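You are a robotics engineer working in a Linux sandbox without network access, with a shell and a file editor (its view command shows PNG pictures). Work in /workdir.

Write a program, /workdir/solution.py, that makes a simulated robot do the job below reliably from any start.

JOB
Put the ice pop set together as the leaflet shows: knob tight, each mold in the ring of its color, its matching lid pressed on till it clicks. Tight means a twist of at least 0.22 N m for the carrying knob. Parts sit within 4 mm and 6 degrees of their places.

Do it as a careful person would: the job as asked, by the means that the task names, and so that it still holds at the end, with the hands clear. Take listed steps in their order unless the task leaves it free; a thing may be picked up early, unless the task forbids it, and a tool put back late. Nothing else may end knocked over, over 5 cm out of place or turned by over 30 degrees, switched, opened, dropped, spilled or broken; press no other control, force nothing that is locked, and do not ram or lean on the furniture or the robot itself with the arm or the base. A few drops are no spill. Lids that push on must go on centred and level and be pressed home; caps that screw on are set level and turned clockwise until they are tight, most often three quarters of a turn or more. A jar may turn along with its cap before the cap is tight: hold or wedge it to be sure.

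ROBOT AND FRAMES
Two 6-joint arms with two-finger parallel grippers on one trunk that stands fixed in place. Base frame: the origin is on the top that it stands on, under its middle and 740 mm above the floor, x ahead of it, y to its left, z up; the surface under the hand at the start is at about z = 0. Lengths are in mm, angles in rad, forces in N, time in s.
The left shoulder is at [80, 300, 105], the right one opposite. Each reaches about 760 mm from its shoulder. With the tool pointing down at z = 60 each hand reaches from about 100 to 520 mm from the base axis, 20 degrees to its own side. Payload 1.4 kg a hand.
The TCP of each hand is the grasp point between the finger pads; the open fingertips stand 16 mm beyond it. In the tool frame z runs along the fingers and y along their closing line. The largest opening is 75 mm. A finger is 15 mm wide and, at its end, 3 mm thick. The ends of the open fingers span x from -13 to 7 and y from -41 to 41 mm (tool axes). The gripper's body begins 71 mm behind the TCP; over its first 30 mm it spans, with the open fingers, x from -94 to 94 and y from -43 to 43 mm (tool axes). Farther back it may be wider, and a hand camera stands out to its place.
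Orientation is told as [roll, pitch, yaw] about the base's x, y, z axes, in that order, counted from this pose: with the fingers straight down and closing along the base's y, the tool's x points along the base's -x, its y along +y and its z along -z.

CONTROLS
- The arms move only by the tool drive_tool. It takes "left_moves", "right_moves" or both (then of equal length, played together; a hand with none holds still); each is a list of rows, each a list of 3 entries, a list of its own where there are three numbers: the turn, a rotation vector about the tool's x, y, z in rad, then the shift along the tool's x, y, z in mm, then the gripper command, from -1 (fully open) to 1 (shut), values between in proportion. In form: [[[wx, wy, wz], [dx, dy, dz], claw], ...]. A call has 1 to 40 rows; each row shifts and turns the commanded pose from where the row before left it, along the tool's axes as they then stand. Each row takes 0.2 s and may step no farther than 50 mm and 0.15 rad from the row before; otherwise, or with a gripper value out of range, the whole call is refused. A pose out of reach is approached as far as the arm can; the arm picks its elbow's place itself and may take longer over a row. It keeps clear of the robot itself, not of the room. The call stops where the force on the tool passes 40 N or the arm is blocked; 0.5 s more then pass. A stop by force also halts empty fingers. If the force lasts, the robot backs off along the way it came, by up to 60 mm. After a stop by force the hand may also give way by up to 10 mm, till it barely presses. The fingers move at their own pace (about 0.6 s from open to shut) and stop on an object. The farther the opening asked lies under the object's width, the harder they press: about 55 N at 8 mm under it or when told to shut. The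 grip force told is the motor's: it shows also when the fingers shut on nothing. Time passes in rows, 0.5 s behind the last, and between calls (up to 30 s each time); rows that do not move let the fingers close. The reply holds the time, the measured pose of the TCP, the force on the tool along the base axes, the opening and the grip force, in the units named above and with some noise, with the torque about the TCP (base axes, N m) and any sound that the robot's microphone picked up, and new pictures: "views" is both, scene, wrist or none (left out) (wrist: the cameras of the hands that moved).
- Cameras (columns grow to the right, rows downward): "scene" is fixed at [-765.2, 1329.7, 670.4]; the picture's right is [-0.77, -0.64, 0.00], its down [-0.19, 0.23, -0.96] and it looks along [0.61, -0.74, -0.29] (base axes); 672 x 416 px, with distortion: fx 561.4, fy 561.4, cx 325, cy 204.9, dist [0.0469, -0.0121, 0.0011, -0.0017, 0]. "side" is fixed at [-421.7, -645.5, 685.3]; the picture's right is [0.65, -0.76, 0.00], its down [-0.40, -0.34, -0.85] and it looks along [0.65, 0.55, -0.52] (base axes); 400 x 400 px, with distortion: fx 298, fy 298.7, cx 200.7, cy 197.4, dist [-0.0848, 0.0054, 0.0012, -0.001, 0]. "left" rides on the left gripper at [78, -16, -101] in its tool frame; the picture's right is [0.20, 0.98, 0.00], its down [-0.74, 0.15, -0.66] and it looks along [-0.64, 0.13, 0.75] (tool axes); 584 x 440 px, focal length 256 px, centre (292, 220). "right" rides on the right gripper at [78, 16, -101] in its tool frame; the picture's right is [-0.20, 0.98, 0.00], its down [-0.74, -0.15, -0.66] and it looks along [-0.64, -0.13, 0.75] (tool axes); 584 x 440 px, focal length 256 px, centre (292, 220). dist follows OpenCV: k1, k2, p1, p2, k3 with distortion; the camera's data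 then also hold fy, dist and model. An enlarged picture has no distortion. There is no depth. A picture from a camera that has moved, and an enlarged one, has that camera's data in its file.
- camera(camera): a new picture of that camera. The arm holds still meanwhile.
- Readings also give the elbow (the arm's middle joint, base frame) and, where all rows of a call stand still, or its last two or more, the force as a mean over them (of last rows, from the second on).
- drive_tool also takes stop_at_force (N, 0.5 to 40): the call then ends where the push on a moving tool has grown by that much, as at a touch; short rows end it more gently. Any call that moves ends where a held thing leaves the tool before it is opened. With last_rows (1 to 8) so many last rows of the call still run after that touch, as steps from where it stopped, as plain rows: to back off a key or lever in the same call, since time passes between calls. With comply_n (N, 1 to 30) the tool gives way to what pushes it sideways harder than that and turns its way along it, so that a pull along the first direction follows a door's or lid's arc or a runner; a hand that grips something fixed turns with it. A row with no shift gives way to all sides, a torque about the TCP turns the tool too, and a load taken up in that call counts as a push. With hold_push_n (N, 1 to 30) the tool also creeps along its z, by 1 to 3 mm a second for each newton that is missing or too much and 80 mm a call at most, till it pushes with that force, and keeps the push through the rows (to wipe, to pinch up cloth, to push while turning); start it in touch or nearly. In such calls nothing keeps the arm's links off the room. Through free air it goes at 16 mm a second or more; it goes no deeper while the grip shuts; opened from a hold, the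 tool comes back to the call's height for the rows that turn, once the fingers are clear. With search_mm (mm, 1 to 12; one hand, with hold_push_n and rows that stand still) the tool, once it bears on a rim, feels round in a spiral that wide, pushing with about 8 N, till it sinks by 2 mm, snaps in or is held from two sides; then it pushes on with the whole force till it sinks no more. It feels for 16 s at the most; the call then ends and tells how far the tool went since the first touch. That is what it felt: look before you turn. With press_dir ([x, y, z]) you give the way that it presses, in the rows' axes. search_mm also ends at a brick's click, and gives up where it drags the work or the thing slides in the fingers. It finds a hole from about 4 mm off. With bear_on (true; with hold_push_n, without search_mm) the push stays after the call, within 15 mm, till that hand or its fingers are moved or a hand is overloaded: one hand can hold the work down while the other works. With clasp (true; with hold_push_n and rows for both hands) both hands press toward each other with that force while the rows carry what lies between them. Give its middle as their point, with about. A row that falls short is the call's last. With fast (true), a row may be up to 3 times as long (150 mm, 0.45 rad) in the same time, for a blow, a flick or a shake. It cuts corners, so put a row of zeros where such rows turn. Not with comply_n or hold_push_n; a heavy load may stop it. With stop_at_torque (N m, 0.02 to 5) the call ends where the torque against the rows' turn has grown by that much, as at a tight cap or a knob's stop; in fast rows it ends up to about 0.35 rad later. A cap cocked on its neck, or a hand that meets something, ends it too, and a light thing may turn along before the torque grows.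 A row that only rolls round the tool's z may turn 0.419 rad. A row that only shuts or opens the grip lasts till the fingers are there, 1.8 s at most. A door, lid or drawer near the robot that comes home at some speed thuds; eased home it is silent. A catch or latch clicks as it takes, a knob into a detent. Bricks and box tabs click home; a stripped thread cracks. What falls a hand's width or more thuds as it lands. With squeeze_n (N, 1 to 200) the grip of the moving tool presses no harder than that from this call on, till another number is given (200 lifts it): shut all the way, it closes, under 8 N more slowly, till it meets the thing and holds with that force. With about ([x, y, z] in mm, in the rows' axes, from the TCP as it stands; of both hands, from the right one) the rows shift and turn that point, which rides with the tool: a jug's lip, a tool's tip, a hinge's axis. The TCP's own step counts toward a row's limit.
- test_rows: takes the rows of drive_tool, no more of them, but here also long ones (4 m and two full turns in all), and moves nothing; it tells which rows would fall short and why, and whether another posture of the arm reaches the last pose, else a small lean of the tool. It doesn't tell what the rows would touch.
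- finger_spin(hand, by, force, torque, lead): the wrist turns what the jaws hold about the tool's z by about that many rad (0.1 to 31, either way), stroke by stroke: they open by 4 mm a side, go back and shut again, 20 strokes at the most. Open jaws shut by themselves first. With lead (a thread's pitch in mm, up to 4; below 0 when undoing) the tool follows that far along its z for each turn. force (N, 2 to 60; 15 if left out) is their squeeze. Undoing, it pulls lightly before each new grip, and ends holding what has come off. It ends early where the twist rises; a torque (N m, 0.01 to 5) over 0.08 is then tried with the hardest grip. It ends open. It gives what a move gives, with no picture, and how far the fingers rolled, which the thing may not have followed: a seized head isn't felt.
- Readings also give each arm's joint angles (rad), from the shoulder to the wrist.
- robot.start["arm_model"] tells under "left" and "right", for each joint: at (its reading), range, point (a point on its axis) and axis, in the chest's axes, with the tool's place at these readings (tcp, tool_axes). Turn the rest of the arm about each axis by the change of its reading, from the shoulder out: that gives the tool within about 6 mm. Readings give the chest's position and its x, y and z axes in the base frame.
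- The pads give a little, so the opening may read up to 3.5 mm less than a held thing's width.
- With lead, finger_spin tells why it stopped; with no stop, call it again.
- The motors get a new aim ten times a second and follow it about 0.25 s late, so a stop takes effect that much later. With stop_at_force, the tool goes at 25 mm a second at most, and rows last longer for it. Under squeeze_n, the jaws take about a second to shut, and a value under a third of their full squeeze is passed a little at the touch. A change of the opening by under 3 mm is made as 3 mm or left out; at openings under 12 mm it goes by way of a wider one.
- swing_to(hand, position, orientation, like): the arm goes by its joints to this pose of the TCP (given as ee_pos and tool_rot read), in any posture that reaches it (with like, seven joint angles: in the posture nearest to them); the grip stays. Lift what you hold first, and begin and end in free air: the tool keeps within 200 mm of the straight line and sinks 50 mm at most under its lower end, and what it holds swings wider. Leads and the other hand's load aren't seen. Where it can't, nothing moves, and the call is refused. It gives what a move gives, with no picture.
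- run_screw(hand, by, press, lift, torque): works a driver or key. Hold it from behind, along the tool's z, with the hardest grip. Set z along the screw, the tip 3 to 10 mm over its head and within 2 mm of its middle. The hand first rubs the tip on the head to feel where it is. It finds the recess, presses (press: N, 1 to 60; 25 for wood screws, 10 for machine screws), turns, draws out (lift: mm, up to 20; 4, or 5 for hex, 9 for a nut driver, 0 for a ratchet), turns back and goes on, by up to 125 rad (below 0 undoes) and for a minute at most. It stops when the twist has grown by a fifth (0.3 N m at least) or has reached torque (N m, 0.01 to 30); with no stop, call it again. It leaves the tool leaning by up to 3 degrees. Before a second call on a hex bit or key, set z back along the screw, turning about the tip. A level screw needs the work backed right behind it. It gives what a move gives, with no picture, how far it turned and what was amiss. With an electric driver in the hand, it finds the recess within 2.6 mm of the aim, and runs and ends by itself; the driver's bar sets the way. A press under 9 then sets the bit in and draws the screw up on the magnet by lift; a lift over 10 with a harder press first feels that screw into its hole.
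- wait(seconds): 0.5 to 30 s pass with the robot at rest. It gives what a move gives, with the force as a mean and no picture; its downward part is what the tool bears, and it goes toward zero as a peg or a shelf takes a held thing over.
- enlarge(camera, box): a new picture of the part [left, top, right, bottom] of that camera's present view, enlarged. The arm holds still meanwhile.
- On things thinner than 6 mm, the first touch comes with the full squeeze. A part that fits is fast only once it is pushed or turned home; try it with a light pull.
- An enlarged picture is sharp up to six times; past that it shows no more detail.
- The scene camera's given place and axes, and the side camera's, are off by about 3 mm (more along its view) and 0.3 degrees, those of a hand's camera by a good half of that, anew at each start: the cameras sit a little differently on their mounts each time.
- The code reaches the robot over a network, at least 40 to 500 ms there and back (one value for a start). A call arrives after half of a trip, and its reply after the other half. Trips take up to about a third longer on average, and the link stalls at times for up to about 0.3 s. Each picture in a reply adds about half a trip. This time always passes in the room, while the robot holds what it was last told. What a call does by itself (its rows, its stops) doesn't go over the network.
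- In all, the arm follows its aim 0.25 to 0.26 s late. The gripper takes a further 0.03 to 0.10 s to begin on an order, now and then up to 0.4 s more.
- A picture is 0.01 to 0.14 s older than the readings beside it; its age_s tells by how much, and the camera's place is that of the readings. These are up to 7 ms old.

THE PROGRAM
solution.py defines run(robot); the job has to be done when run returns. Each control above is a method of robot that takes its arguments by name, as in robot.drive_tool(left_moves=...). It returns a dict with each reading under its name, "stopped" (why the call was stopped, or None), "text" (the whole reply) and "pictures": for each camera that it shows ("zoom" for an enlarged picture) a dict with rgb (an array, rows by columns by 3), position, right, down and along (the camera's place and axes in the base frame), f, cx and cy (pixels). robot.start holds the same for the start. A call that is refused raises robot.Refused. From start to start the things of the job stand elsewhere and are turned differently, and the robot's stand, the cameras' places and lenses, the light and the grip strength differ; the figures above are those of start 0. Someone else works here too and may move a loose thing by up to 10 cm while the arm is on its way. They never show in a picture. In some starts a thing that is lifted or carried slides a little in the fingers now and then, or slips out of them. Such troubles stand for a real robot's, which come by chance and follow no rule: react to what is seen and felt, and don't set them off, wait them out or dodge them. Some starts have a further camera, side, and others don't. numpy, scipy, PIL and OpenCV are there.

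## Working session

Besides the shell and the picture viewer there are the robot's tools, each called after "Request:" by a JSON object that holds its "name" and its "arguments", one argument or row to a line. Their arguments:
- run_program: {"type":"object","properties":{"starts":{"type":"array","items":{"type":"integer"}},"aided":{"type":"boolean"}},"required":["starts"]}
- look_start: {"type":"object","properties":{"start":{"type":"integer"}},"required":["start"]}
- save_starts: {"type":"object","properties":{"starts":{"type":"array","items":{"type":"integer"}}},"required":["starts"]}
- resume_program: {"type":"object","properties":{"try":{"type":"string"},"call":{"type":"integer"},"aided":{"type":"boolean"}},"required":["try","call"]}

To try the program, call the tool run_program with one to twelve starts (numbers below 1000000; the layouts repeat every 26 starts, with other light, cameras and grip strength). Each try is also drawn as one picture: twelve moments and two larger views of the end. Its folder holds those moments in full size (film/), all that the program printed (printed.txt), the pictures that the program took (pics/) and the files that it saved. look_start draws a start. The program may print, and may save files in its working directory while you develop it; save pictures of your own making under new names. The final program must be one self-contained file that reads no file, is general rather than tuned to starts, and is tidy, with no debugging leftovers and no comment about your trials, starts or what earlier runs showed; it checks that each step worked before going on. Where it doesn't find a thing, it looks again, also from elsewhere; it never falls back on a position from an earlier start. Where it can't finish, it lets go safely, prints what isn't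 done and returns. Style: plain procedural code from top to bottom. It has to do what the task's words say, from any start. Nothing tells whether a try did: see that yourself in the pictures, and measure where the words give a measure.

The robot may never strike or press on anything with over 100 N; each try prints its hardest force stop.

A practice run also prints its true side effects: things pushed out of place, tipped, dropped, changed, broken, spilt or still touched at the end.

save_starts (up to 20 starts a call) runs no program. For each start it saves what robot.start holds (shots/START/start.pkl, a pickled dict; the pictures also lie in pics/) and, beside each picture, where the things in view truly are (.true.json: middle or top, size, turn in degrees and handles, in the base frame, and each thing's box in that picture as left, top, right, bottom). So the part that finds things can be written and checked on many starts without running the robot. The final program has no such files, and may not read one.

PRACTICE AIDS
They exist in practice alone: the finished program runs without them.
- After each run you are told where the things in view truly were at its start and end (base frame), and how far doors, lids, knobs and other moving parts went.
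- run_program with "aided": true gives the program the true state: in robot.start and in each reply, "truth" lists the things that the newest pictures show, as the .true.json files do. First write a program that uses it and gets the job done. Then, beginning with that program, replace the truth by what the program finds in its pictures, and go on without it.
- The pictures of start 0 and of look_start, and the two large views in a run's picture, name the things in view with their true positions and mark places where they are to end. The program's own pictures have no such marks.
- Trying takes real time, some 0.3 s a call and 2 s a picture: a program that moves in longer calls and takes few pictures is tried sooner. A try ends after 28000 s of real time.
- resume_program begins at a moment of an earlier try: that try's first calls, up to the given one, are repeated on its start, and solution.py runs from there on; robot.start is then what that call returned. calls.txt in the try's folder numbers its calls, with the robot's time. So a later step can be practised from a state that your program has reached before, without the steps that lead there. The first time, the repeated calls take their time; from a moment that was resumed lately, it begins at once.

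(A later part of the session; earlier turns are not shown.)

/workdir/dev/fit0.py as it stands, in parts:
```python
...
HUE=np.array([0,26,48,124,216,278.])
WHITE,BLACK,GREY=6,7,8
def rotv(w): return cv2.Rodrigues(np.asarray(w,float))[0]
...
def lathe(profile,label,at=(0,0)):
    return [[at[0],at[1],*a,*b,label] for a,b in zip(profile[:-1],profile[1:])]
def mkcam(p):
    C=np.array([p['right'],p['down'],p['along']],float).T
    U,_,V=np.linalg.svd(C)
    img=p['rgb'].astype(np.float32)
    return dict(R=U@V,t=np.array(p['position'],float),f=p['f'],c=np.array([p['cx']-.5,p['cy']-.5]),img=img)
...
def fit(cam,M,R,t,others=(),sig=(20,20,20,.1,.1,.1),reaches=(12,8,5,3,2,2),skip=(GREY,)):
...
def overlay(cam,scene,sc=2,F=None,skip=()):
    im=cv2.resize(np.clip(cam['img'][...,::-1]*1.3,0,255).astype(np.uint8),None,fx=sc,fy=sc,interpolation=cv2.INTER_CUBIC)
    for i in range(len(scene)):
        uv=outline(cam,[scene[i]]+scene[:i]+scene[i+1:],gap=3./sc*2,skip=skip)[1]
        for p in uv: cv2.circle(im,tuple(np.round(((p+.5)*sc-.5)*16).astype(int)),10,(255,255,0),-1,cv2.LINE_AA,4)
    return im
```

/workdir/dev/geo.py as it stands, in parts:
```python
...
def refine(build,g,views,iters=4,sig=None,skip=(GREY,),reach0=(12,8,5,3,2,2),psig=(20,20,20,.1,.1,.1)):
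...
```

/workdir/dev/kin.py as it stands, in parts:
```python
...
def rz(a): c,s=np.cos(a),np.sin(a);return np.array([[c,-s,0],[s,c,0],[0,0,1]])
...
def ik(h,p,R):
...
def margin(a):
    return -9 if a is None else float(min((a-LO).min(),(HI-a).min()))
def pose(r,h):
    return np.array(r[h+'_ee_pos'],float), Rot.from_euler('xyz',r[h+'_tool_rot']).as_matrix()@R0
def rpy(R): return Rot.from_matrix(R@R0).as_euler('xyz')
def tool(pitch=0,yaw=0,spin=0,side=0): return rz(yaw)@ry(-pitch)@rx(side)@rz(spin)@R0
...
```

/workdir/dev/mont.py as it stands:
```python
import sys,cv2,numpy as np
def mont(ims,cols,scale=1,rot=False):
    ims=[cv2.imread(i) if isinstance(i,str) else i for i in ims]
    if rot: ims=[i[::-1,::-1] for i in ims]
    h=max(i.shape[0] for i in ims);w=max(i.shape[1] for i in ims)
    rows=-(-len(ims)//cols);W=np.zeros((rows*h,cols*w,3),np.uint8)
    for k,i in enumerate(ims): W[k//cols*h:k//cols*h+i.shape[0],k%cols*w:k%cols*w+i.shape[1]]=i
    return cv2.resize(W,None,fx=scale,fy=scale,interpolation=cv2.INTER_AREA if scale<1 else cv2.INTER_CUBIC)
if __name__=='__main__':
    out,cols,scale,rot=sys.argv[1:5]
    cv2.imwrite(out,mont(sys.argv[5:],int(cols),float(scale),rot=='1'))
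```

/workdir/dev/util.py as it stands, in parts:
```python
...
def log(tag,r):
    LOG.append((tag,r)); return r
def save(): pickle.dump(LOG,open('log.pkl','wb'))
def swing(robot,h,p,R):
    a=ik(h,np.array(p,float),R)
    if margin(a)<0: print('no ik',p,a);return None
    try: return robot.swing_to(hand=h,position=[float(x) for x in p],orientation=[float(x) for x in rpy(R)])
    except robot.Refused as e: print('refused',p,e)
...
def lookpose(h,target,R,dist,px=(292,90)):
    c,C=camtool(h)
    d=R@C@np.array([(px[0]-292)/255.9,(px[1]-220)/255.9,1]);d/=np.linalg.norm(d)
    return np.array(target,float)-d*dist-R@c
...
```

View /workdir/v/m.png

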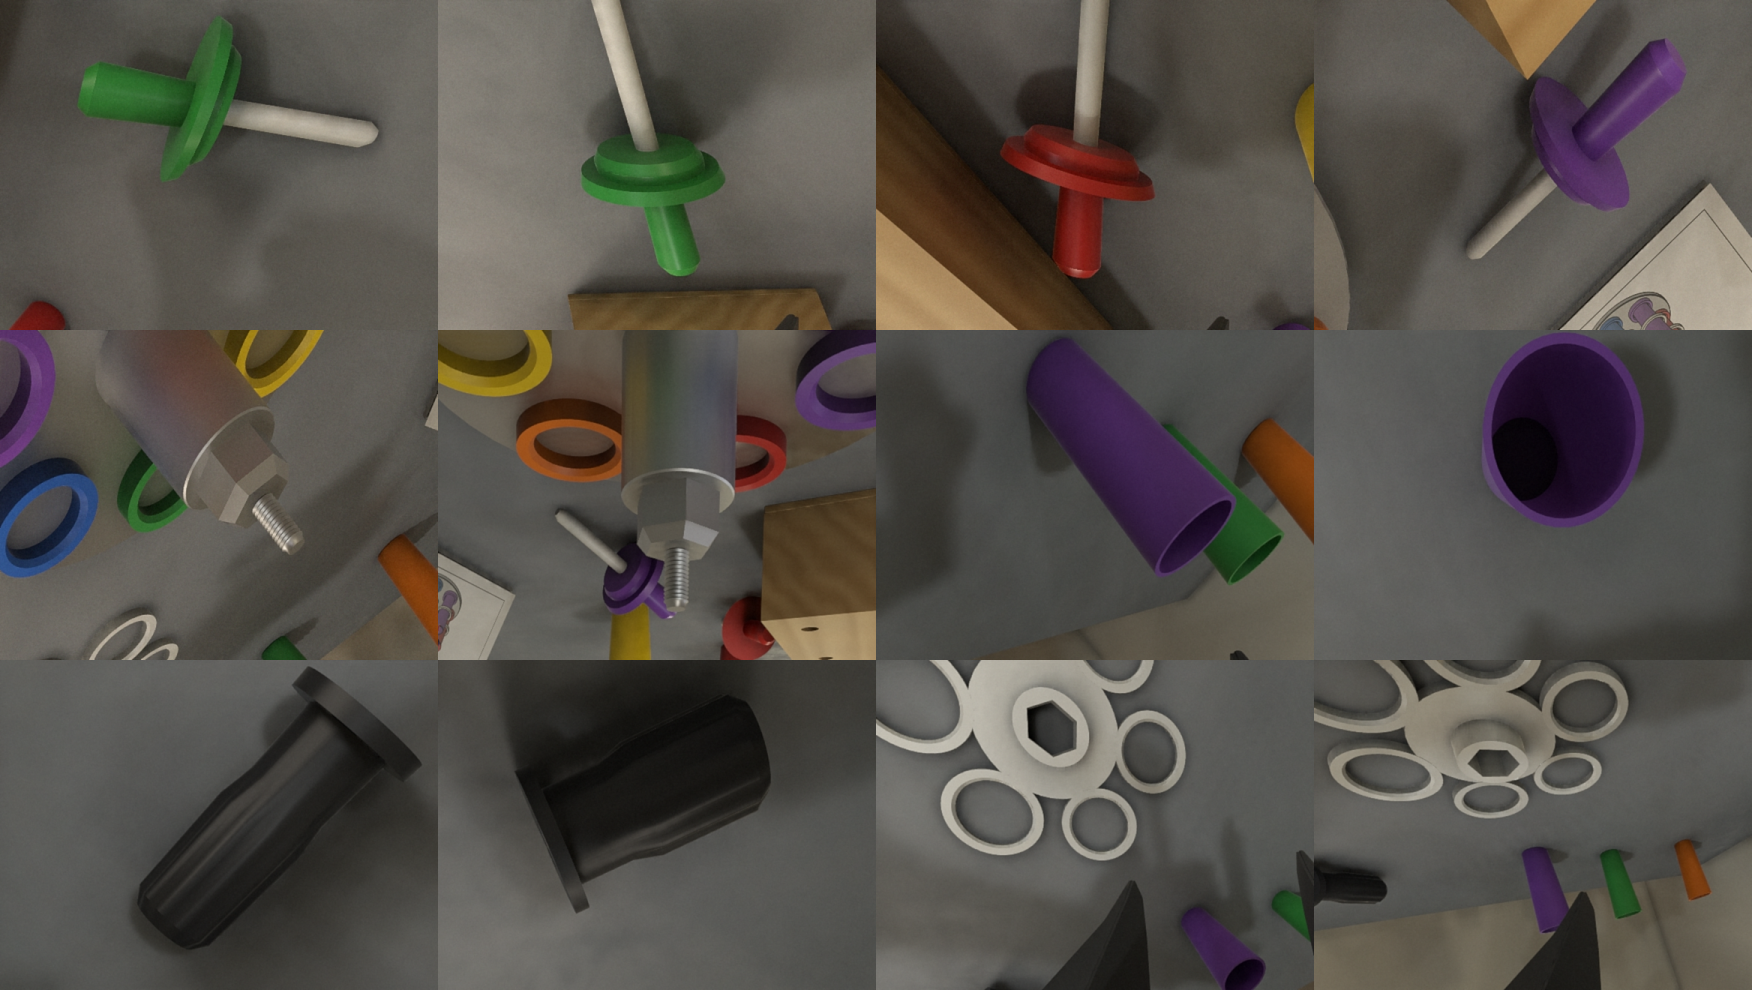

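View /workdir/v/m2.png

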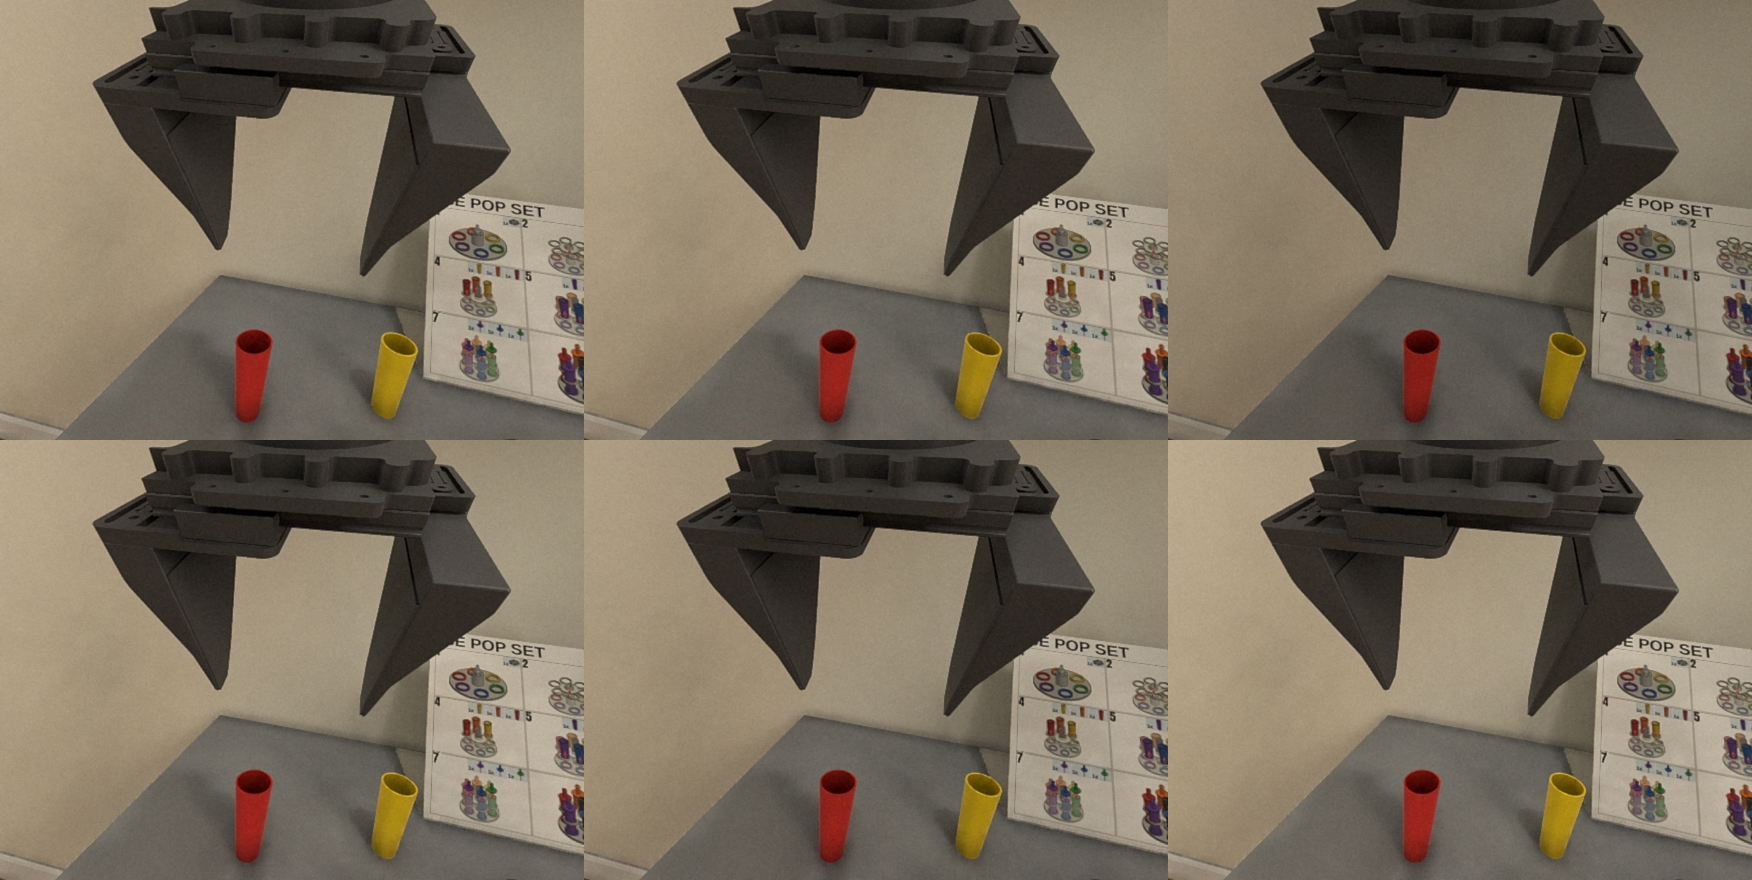

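```bash
cd /workdir; cat > dev/t5.py <<'E'
import sys,pickle;sys.path.insert(0,'/workdir/dev')
from geo import *
np.set_printoptions(precision=2,suppress=True,linewidth=200)
LOG=pickle.load(open('runs/009_start12/log.pkl','rb'))
D=[[0,0,0],[0,0,0],[0,0,20],[0,0,0],[0,0,2],[0,0,2],[0,0,-2],[0,0,-2],[0,0,-2],[0,0,-2],[0,0,-2],[0,0,-2],[0,0,-12],[0,2,0],[0,2,0],[0,2,0],[0,2,0],[0,-2,0],[0,-2,0],[0,-2,0],[0,-2,0],[20,0,0],[-2,0,0],[-2,0,0],[-2,0,0],[-2,0,0],[-2,0,0],[-10,0,0]]
p=np.array([380,-300,200.]);R=tool(.4);h='right'
def jacob(h,a):
    p,R,(Sh,E,J,W)=fk(h,a);A=rz(a[0]);ph=a[1]+a[2]+a[3]-np.pi
    ax=np.array([[0,0,1.],A[:,1],A[:,1],A[:,1],A@ry(ph)[:,0],-R[:,2]]);pt=np.array([BASE[h],Sh,E,J,W,W])
    return np.c_[np.cross(ax,p-pt),ax].T
X=[];Y=[]
for d,(t,r) in zip(D,[l for l in LOG if l[0]=='c']):
    p=p+R@d;c=ik(h,p,R);a=ik(h,*pose(r,h))
    tau=jacob(h,a).T@np.r_[np.array(r[h+'_wrist_force'])/1000,r[h+'_wrist_torque']]
    print(d,(c-a)*1000,tau);X.append(c-a);Y.append(tau)
X=np.array(X);Y=np.array(Y);print((X*Y).sum(0)/(X*X).sum(0))
E
python3 dev/t5.py
```

```text
[0, 0, 0] [-1.04  5.7  -7.31  6.61  0.44 -3.64] [ 0.02  0.22  0.5   0.31  0.04 -0.03]
[0, 0, 0] [-1.04  5.32 -6.92  6.61  0.44 -3.64] [ 0.33  0.22  0.16 -0.04  0.19 -0.07]
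[0, 0, 20] [-0.43  7.52 10.26 -8.77  0.58 -3.28] [-0.14 -0.21 -0.52 -0.32 -0.08  0.01]
[0, 0, 0] [-0.43  7.61  9.76 -8.37  0.58 -3.28] [ 0.16  0.18  0.15 -0.    0.05 -0.01]
[0, 0, 2] [-0.43  7.87  8.85 -9.72  0.59 -3.28] [ 0.14 -0.39 -0.56 -0.23  0.05 -0.03]
[0, 0, 2] [-0.76  9.78  7.02 -9.8   0.72 -2.97] [-0.15 -0.17 -0.27 -0.06 -0.07 -0.  ]
[0, 0, -2] [-0.77  6.75  2.74 -4.49  0.73 -2.97] [-0.27 -0.07 -0.15 -0.09 -0.14 -0.  ]
[0, 0, -2] [-1.43  5.12 -2.63  2.51  0.99 -2.36] [ 0.06  0.03  0.16  0.14  0.03 -0.02]
[0, 0, -2] [ 0.65  3.12 -8.37  6.25 -1.82 -4.28] [-0.16  0.21  0.5   0.31 -0.08 -0.01]
[0, 0, -2] [  0.32   3.9  -13.18   9.28  -1.68  -3.98] [ 0.11  0.04  0.01 -0.07  0.06  0.02]
[0, 0, -2] [-3.53  2.52 -9.92  7.41  0.65 -3.19] [-0.01 -0.05 -0.05 -0.   -0.02  0.03]
[0, 0, -2] [-0.13 -0.51 -8.99  5.51  0.51 -3.57] [ 0.26  0.39  0.83  0.48  0.16 -0.05]
[0, 0, -12] [  0.11  -6.62 -16.39   8.01   0.83  -2.88] [ 0.01  0.55  0.98  0.46  0.   -0.02]
[0, 2, 0] [  2.    -7.12 -11.37   7.49  -0.72  -6.45] [ 0.24  0.61  0.42 -0.12  0.12  0.02]
[0, 2, 0] [ 3.5  -7.49 -9.34  5.86 -3.36 -7.81] [-0.07  0.16  0.24  0.04 -0.01 -0.01]
[0, 2, 0] [  4.42  -4.45 -14.11   9.62  -4.76  -8.64] [-0.06  0.46  0.43  0.05 -0.05  0.06]
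[0, 2, 0] [  7.49  -5.16  -8.89   7.19  -8.96 -11.47] [-0.25  0.44  0.41  0.06 -0.11  0.04]
[0, -2, 0] [ 0.18 -5.58 -7.02  6.67 -5.1  -4.74] [-0.22  0.13  0.44  0.31 -0.08  0.02]
[0, -2, 0] [-3.45 -6.55 -3.96  4.55 -2.52  1.37] [-0.11  0.33  0.64  0.36 -0.04  0.02]
[0, -2, 0] [-5.97 -6.11 -3.8   2.93 -2.52  3.69] [ 0.03 -0.23 -0.23 -0.06  0.04 -0.02]
[0, -2, 0] [-6.39 -6.17 -3.31  2.47  2.45  5.9 ] [-0.11  0.16  0.16  0.01 -0.08  0.02]
[20, 0, 0] [ -6.11  -6.71   9.8  -12.1    2.33   5.65] [ 0.09 -0.42 -0.95 -0.54  0.03 -0.04]
[-2, 0, 0] [ -5.74  -0.86   1.14 -11.28   2.18   5.31] [ 0.    0.27  0.34  0.11 -0.01  0.04]
[-2, 0, 0] [-5.74  6.32 -8.45 -8.88  2.18  5.31] [-0.26  0.36  0.62  0.34 -0.11  0.01]
[-2, 0, 0] [ -5.01  11.01 -13.7   -4.31   1.92   4.62] [ 0.03  0.45  0.82  0.44  0.03 -0.01]
[-2, 0, 0] [ -5.33  11.36 -14.26  -3.11   2.05   4.92] [-0.19  0.14  0.31  0.16 -0.08  0.01]
[-2, 0, 0] [ -5.98   9.69 -14.72   1.03   2.31   5.52] [-0.12 -0.01  0.58  0.55 -0.07  0.02]
[-10, 0, 0] [ -5.95   8.44 -13.97   9.53   1.55   3.63] [ 0.29 -0.09  0.7   0.73  0.15 -0.04]
[ -1.2   -5.91 -42.23  17.82   6.12  -0.58]
```

```bash
cd /workdir; cat > dev/t4.py <<'E'
import sys,pickle;sys.path.insert(0,'/workdir/dev')
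from geo import *
import fit0
from mont import mont
np.set_printoptions(precision=2,suppress=True,linewidth=200)
LOG=pickle.load(open('runs/007_start12/log.pkl','rb'))
Z=[mkcam(r['pictures']['zoom']) for t,r in LOG if t=='z']
LOG=pickle.load(open('runs/009_start12/log.pkl','rb'))
Y=[mkcam(r['pictures']['zoom']) for t,r in LOG if t[0]=='z']
def frame(d):
    d=np.array(d,float);d/=np.linalg.norm(d);x=np.cross([0.01,0.02,1],d);x/=np.linalg.norm(x);return np.c_[x,np.cross(d,x),d]
def recolour(cam,c):
    hsv=cv2.cvtColor(cam['img'],cv2.COLOR_RGB2HSV);m=hsv[...,1]>.12;hsv[...,0]=np.where(m,(hsv[...,0]-HUE[c]+HUE[3])%360,hsv[...,0]);return dict(cam,img=cv2.cvtColor(hsv,cv2.COLOR_HSV2RGB))
def lid(g,c=3):
    rs,rp,rq,zp,zd,zt,rh,rg,ch,cr,rd,tp=g
    return np.array(lathe([(0,0),(rs-1.5,0),(rs,tp),(rs,zp)],WHITE)+lathe([(rs,zp),(rq,zp),(rp,zp+2),(rp,zd),(rd,zd),(rd,zt),(rh,zt),(rg,96-ch),(rg-cr,96),(0,96)],c),float)
def multi(cam,M,cands):
    best=None
    for R,t in cands:
        for dx in(0,-40,40):
            for dy in(0,-40,40):
                Q=rotv(cam['R']@[dy/cam['f'],dx/cam['f'],0])
                F=fit(cam,M,Q@R,cam['t']+Q@(t-cam['t']),reaches=(30,20,12,8,5,3))
                if F and(best is None or F['frac']>best['frac']): best=F
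    return best
ims=[]
def go(build,g,items,sig,iters=8):
    V=[]
    for cam,cands in items:
        F=multi(cam,build(g),cands);V.append(dict(cam=cam,R=F['R'],t=F['t']))
    for k in range(3): g=refine(build,g,V,iters=3,sig=sig,reach0=(8,5,3,3))
    for v in V: print(v['F']['frac'],v['R'][:,2],v['t'])
    ims.extend(overlay(v['cam'],[(build(g),v['R'],v['t'])],1) for v in V[:3])
def lc(p,d): d=np.array(d);return [(frame(d),np.array([*p,18])-48*d)]
a0=lc((397,234),[-.56,-.77,.32]);a5=lc((433,76),[-.36,.88,.32]);a3=lc((257,378),[.21,-.93,.32])
go(lid,[3.7,17.5,16.5,51,57,61,7.2,8,3,2,23.5,3],[(Y[0],a3),(Y[1],a3),(recolour(Y[2],0),a0),(recolour(Y[3],5),a5),(recolour(Z[6],0),a0),(recolour(Z[7],5),a5),(Z[8],a3)],[1]*12)
def mold(g,c=3):
    rb,rt,ch=g
    return np.array(lathe([(0,0),(rb-ch,0),(rb,ch),(rt,95),(rt-1.7,95),(rb-1.7,3),(0,3)],c),float)
go(mold,[14.5,19.5,1],[(recolour(Y[6],5),[(np.eye(3),np.array([326,-473,0.]))]),(recolour(Y[7],5),[(np.eye(3),np.array([326,-473,0.]))]),(recolour(Z[5],1),[(np.eye(3),np.array([566,-474,0.]))])],[1,1,.5])
def knob(g):
    zf,rn,z1,z2,rg,rt,ch=g
    return np.array(lathe([(0,0),(18,0),(18,zf),(rn,zf),(rn,z1),(rg,z2),(rt,60-ch),(rt-ch,60),(0,60)],BLACK),float)
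kc=[(frame(d),np.array([159,-489,16])-30*d) for a in np.arange(0,6.28,.52) for d in [np.array([np.cos(a),np.sin(a),-.07])]]
go(knob,[4.5,11.5,20,28,13.5,13.5,2],[(Y[8],kc),(Y[9],kc),(Z[4],kc)],[1,1,3,3,1,1,1])
def carrier(g):
    ro,ri,h,rp,hp,rh=g
    M=lathe([(12.5,0),(rp,0),(rp,hp),(rh,hp),(rh,18),(12.5,18),(12.5,0)],WHITE)
    for k in range(6): M+=lathe([(ri,0),(ro,0),(ro,h),(ri+1,h),(ri,h-1),(ri,0)],WHITE,(62*np.cos(k*np.pi/3),62*np.sin(k*np.pi/3)))
    return np.array(M,float)
cc=[(rz(np.radians(-21)),np.array([256,-299,0.]))]
go(carrier,[24.5,18.5,6,40,5,19],[(Y[10],cc),(Y[11],cc),(Z[2],cc),(Z[3],cc)],[1]*6)
cv2.imwrite('v/m.png',mont(ims,3,.9))
E
python3 dev/t4.py | awk '/^\[/{l=$0;next}{if(l)print l;l="";print}'
```

```text
[ 3.69 16.5  15.3  50.17 57.11 60.32  6.43  7.98  3.49  2.1  23.59  2.97] [0.   0.02 0.02 0.02 0.03 0.02 0.01 0.01 0.03 0.02 0.01 0.04] 0.8082706766917294 0.2888890881965822
0.8260869565217391 [ 0.2  -0.93  0.32] [242.8  418.42  -3.01]
0.8700564971751412 [ 0.2  -0.93  0.32] [244.57 420.79  -1.81]
0.784366576819407 [-0.56 -0.76  0.33] [422.49 273.8   -0.3 ]
0.7303370786516854 [-0.36  0.87  0.33] [456.37  39.85   6.41]
0.7927631578947368 [-0.56 -0.77  0.32] [420.43 274.81  -0.71]
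0.8082706766917294 [-0.36  0.87  0.33] [452.25  39.87  -3.41]
0.8634920634920635 [ 0.2  -0.93  0.31] [241.23 422.97   0.69]
[14.26 19.48  1.24] [0.03 0.04 0.14] 0.9848484848484849 0.2491530256993395
0.9207547169811321 [-0.06 -0.02  1.  ] [ 333.63 -466.12    7.39]
0.9848484848484849 [-0.02 -0.02  1.  ] [ 336.81 -468.06   12.12]
0.9861111111111112 [ 0.01 -0.03  1.  ] [ 562.5  -463.52   -1.38]
[ 3.74 11.8  20.15 28.72 13.63 13.76  2.08] [0.02 0.01 0.04 0.03 0.01 0.01 0.03] 0.7082152974504249 0.3829811947140007
0.7082152974504249 [ 0.67 -0.71 -0.22] [ 142.16 -459.11   22.01]
0.6155844155844156 [ 0.66 -0.74 -0.1 ] [ 143.96 -462.31   16.78]
0.85625 [ 0.67 -0.73 -0.1 ] [ 148.26 -458.97   20.97]
[25.6  19.58  5.03 38.99  4.93 19.  ] [0.   0.   0.02 0.01 0.03 0.3 ] 0.7100144935541826 0.295158941200092
0.7853025936599424 [-0.   -0.04  1.  ] [ 262.45 -290.15    8.76]
0.688 [ 0.04 -0.02  1.  ] [ 250.32 -294.8    -3.7 ]
0.7051442910915935 [ 0.03 -0.03  1.  ] [ 251.57 -290.      3.14]
0.7148846960167715 [ 0.03 -0.03  1.  ] [ 251.36 -289.19    0.54]
```

View /workdir/v/m.png

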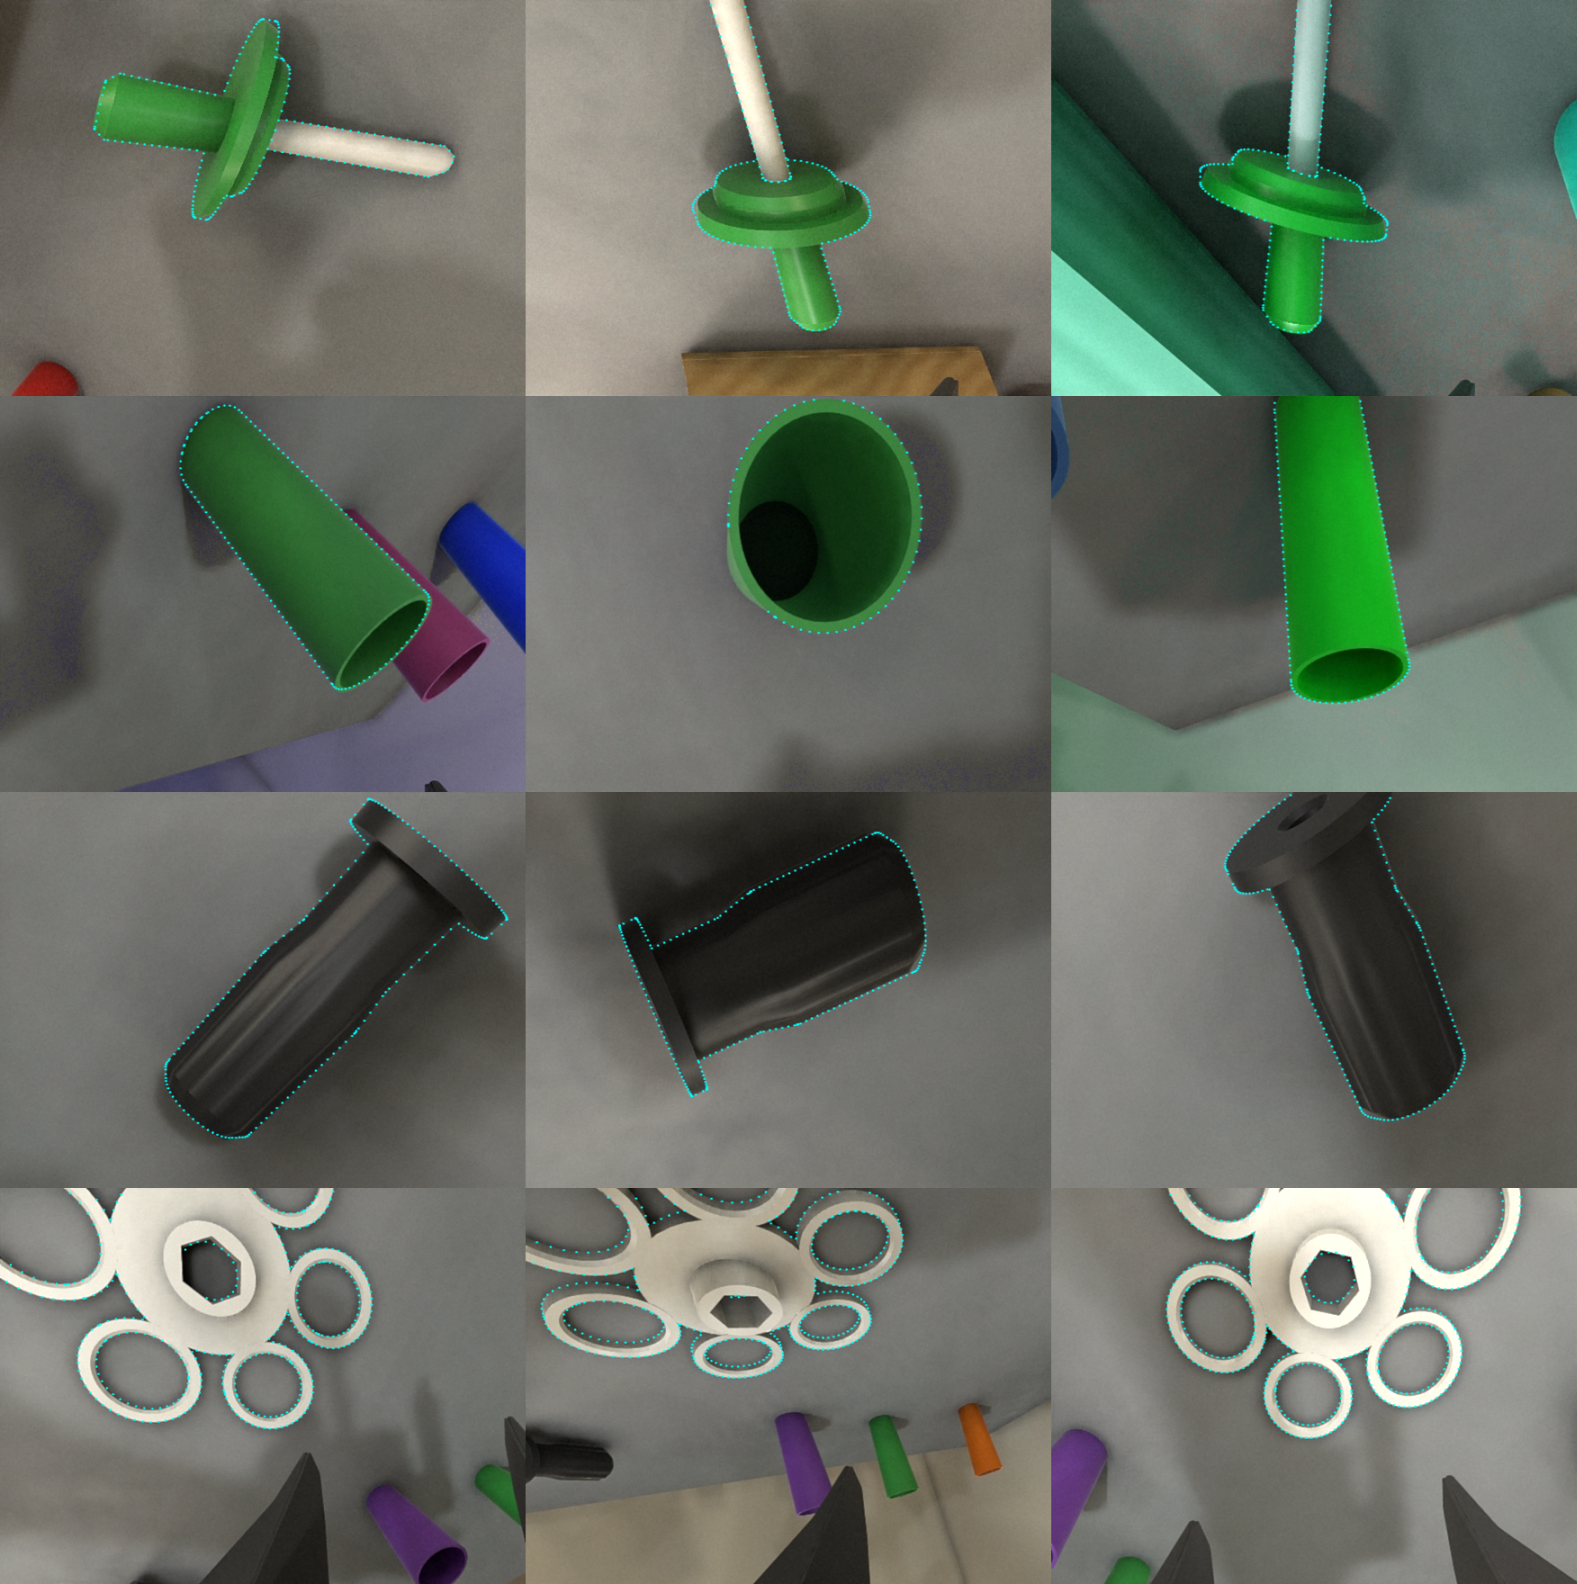

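```bash
cd /workdir
cat > solution.py <<'E'
import sys,time; sys.path.insert(0,'/workdir/dev')
from util import *
def run(robot):
    r=robot.drive_tool(left_moves=[[[0,0,0],[0,0,-12],-1]]*2,right_moves=[[[0,0,0],[0,0,-12],-1]]*2)
    swing(robot,'right',[330,-300,250],tool(0.6))
    T=np.array([330,-130,300.])
    R=tool(1.25,-0.95,0);p=lookpose('left',T,R,370,(200,90));print(p,margin(ik('left',p,R)))
    swing(robot,'left',p,R)
    for pt,yaw,sp,sd in((.55,.55,0,0),(.55,.55,.9,0),(.55,.55,1.9,0),(.55,.55,-.9,0),(.55,.55,-1.9,0),(1.3,.55,0,.7),(1.4,.55,0,-.6)):
        R=tool(pt,yaw,sp,sd);p=T-R@[0,0,-70]
        if swing(robot,'right',p,R):
            log('gr',robot.wait(seconds=0.5));log('g',robot.enlarge(camera='left',box=[80,0,330,188]))
    swing(robot,'right',[380,-300,200],tool(0.4))
    swing(robot,'left',[330,330,250],tool(0.6))
    def st(tag,r):
        p,R=pose(r,'right');print(tag,p,np.degrees(rpy(R)),r['right_wrist_force'],r['right_wrist_torque'],r['clock'],r['stopped']);log(tag,r)
    R=tool(.35);st('a',swing(robot,'right',[440,-300,60],R))
    dn=lambda d:[[0,0,0],(R.T@[0,0,-d]).tolist(),1]
    z=[[0,0,0],[0,0,0],1]
    st('b',robot.drive_tool(right_moves=[dn(10)]*3+[z]*2))
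    for k in range(5): st('p',robot.drive_tool(right_moves=[dn(6)]*2+[z]*3))
    st('up',robot.drive_tool(right_moves=[dn(-15)]*4+[z]*2))
    r=robot.drive_tool(right_moves=[dn(5)]*12,stop_at_force=6);st('stop',r);print(r['text'][-500:])
    st('z',robot.drive_tool(right_moves=[z]*3))
    st('up',robot.drive_tool(right_moves=[dn(-10)]*2+[z]*2))
    r=robot.drive_tool(right_moves=[z]*14,hold_push_n=20,press_dir=(R.T@[0,0,-1]).tolist());st('push',r);print(r['text'][-500:])
    st('z',robot.drive_tool(right_moves=[z]*3))
    st('up',robot.drive_tool(right_moves=[dn(-10)]*2+[z]*2))
    st('up',robot.drive_tool(right_moves=[dn(-30)]*2+[z]*2))
    save()
E
```

```text
(no output)
```

Request:
{"name": "run_program", "arguments": {
  "starts": [12]
}}

```text
start 12: the program ran to its end; ended at 49 s after 41 calls; force stops 0; side effects: none; picture: runs/010_start12/film.png
truly, at the start (base frame, mm): ice pop stand middle [347.0, -70.0, 45.0], turned -90.0 degrees; mold carrier middle [256.0, -299.0, 9.0], turned -21.0 degrees; red ice pop mold middle [438.0, 368.0, 48.0], turned 104.0 degrees; orange ice pop mold middle [566.0, -474.0, 48.0], turned 147.0 degrees; yellow ice pop mold middle [483.0, 206.0, 48.0], turned -89.0 degrees; green ice pop mold middle [437.0, -494.0, 48.0], turned -147.0 degrees; blue ice pop mold middle [158.0, 28.0, 48.0], turned 32.0 degrees; purple ice pop mold middle [326.0, -473.0, 48.0], turned -98.0 degrees; carrying knob middle [159.0, -489.0, 16.0], turned -46.0 degrees; red ice pop lid middle [397.0, 234.0, 18.0], turned 79.0 degrees; orange ice pop lid middle [149.0, 139.0, 18.0], turned 131.0 degrees; yellow ice pop lid middle [160.0, -94.0, 18.0], turned 104.0 degrees; green ice pop lid middle [257.0, 378.0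, 18.0], turned 76.0 degrees; blue ice pop lid middle [61.0, 121.0, 18.0], turned -103.0 degrees; purple ice pop lid middle [433.0, 76.0, 18.0], turned -42.0 degrees; lid holder middle [287.0, 175.0, 29.0], turned -90.0 degrees
truly, at the end (base frame, mm): ice pop stand middle [347.0, -70.0, 45.0], turned -90.0 degrees; mold carrier middle [256.0, -299.0, 9.0], turned -21.0 degrees; red ice pop mold middle [438.0, 368.0, 48.0], turned 104.0 degrees; orange ice pop mold middle [566.0, -474.0, 48.0], turned 147.0 degrees; yellow ice pop mold middle [483.0, 206.0, 48.0], turned -89.0 degrees; green ice pop mold middle [437.0, -494.0, 48.0], turned -147.0 degrees; blue ice pop mold middle [158.0, 28.0, 48.0], turned 32.0 degrees; purple ice pop mold middle [326.0, -473.0, 48.0], turned -98.0 degrees; carrying knob middle [159.0, -489.0, 16.0], turned -46.0 degrees; red ice pop lid middle [397.0, 234.0, 18.0], turned 79.0 degrees; orange ice pop lid middle [149.0, 139.0, 18.0], turned 131.0 degrees; yellow ice pop lid middle [160.0, -94.0, 18.0], turned 104.0 degrees; green ice pop lid middle [257.0, 378.0, 18.0], turned 76.0 degrees; blue ice pop lid middle [61.0, 121.0, 18.0], turned -103.0 degrees; purple ice pop lid middle [433.0, 76.0, 18.0], turned -42.0 degrees; lid holder middle [287.0, 175.0, 29.0], turned -90.0 degrees
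5 -299.    34.8] [  0.   -20.63  -0.11] [-0.4, -0.3, 0.8] [0.0, 0.0, -0.01] 27.2 None
p [ 441.1 -299.3   24.3] [  0.   -20.63  -0.11] [-0.6, 0.6, 1.1] [0.03, 0.01, -0.03] 28.8 None
p [ 440.7 -299.3   15. ] [  0.   -20.63  -0.17] [-1.8, 0.0, 6.2] [-0.03, 0.02, -0.02] 30.4 None
p [ 440.8 -299.2   14.5] [  0.   -20.63  -0.11] [-1.9, 0.8, 12.0] [-0.02, 0.08, 0.01] 32.1 None
p [ 440.6 -299.4   13.9] [  0.   -20.97  -0.11] [-5.9, 0.0, 19.4] [-0.03, 0.12, -0.02] 33.7 None
p [ 440.5 -299.4   13.3] [  0.   -21.49  -0.11] [-8.5, 0.3, 24.9] [0.02, 0.18, 0.0] 35.3 None
up [ 437.3 -299.4   25.8] [  0.   -19.71  -0.23] [-0.1, 1.3, -0.8] [0.01, -0.03, -0.02] 37.1 None
stop [ 440.6 -299.4   15.5] [  0.   -20.63  -0.17] [0.8, -0.1, 2.5] [0.03, 0.03, 0.01] 39.1 stopped in row 7 (right hand): the force on the tool changed by as much as was asked; the commanded pose now lies on the row's line, as far along as the tool got
orque: [0.03, 0.03, 0.01]
right_opening: 0.0
right_finger_force: 36.0
right_joint angles: [0.002, 0.328, 0.0, 1.887, 0.567, 1.573, 0.003]
right_elbow: [165.1, -299.9, 354.9]
right joints allow a turn about the tool's z of: [2.094, -2.094]
chest position: [-0.2, -0.1, 105.0]
chest axes: [[1.0, 0.0, 0.0], [0.0, 1.0, 0.0], [0.0, 0.0, 1.0]]
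stopped in row 7 (right hand): the force on the tool changed by as much as was asked; the commanded pose now lies on the row's line, as far along as the tool got
z [ 440.5 -299.5   15.4] [  0.   -20.51  -0.17] [-1.7, 0.9, 0.2] [-0.03, -0.04, -0.03] 40.3 None
up [ 435.  -299.6   25.4] [  0.   -18.68  -0.23] [-0.3, -0.5, -1.2] [-0.02, 0.0, -0.01] 41.7 None
push [ 440.6 -299.5   13.9] [  0.   -21.08  -0.17] [-4.9, 0.6, 19.6] [-0.01, 0.12, 0.02] 45.2 None
440.6, -299.5, 13.9]
right_tool_rot: [0.0, -0.368, -0.003]
right_wrist_force: [-4.9, 0.6, 19.6]
right_mean force: [-2.64, 0.41, 11.7]
right_wrist_torque: [-0.01, 0.12, 0.02]
right_opening: 0.0
right_finger_force: 35.7
right_joint angles: [0.002, 0.323, 0.0, 1.902, 0.548, 1.573, 0.003]
right_elbow: [164.3, -299.9, 355.0]
right joints allow a turn about the tool's z of: [2.094, -2.094]
chest position: [-0.2, -0.1, 105.0]
chest axes: [[1.0, 0.0, 0.0003], [0.0, 1.0, -0.0002], [-0.0003, 0.0002, 1.0]]
z [ 440.5 -299.6   14. ] [  0.   -21.08  -0.17] [-4.8, 1.3, 19.4] [0.02, 0.16, 0.0] 46.4 None
up [ 440.2 -299.7   15. ] [ -0.   -21.2   -0.17] [-3.5, 0.1, 6.9] [-0.01, -0.03, -0.02] 47.8 None
up [ 436.9 -299.6   54.4] [  0.   -19.02  -0.17] [0.3, 0.4, -0.5] [0.0, -0.01, -0.03] 49.2 None
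```

```bash
cd /workdir; head -5 runs/010*/printed.txt; python3 - <<'E'
import sys,glob,cv2,numpy as np
sys.path.insert(0,'dev')
from mont import mont
ims=[cv2.imread(f) for f in sorted(glob.glob('runs/010*/pics/*zoom.png'))]
cv2.imwrite('v/m.png',mont([((i/255.)**.65*255).astype(np.uint8) for i in ims],4,.8,True))
E
```

```text
[280.78 126.94 348.06] 0.7889441919833149
a [ 439.8 -299.5   59.1] [ -0.11 -19.48  -0.11] [2.1, 1.2, 0.1] [-0.02, 0.05, -0.04] 25.6 None
b [ 440.5 -299.    34.8] [  0.   -20.63  -0.11] [-0.4, -0.3, 0.8] [0.0, 0.0, -0.01] 27.2 None
p [ 441.1 -299.3   24.3] [  0.   -20.63  -0.11] [-0.6, 0.6, 1.1] [0.03, 0.01, -0.03] 28.8 None
p [ 440.7 -299.3   15. ] [  0.   -20.63  -0.17] [-1.8, 0.0, 6.2] [-0.03, 0.02, -0.02] 30.4 None
```

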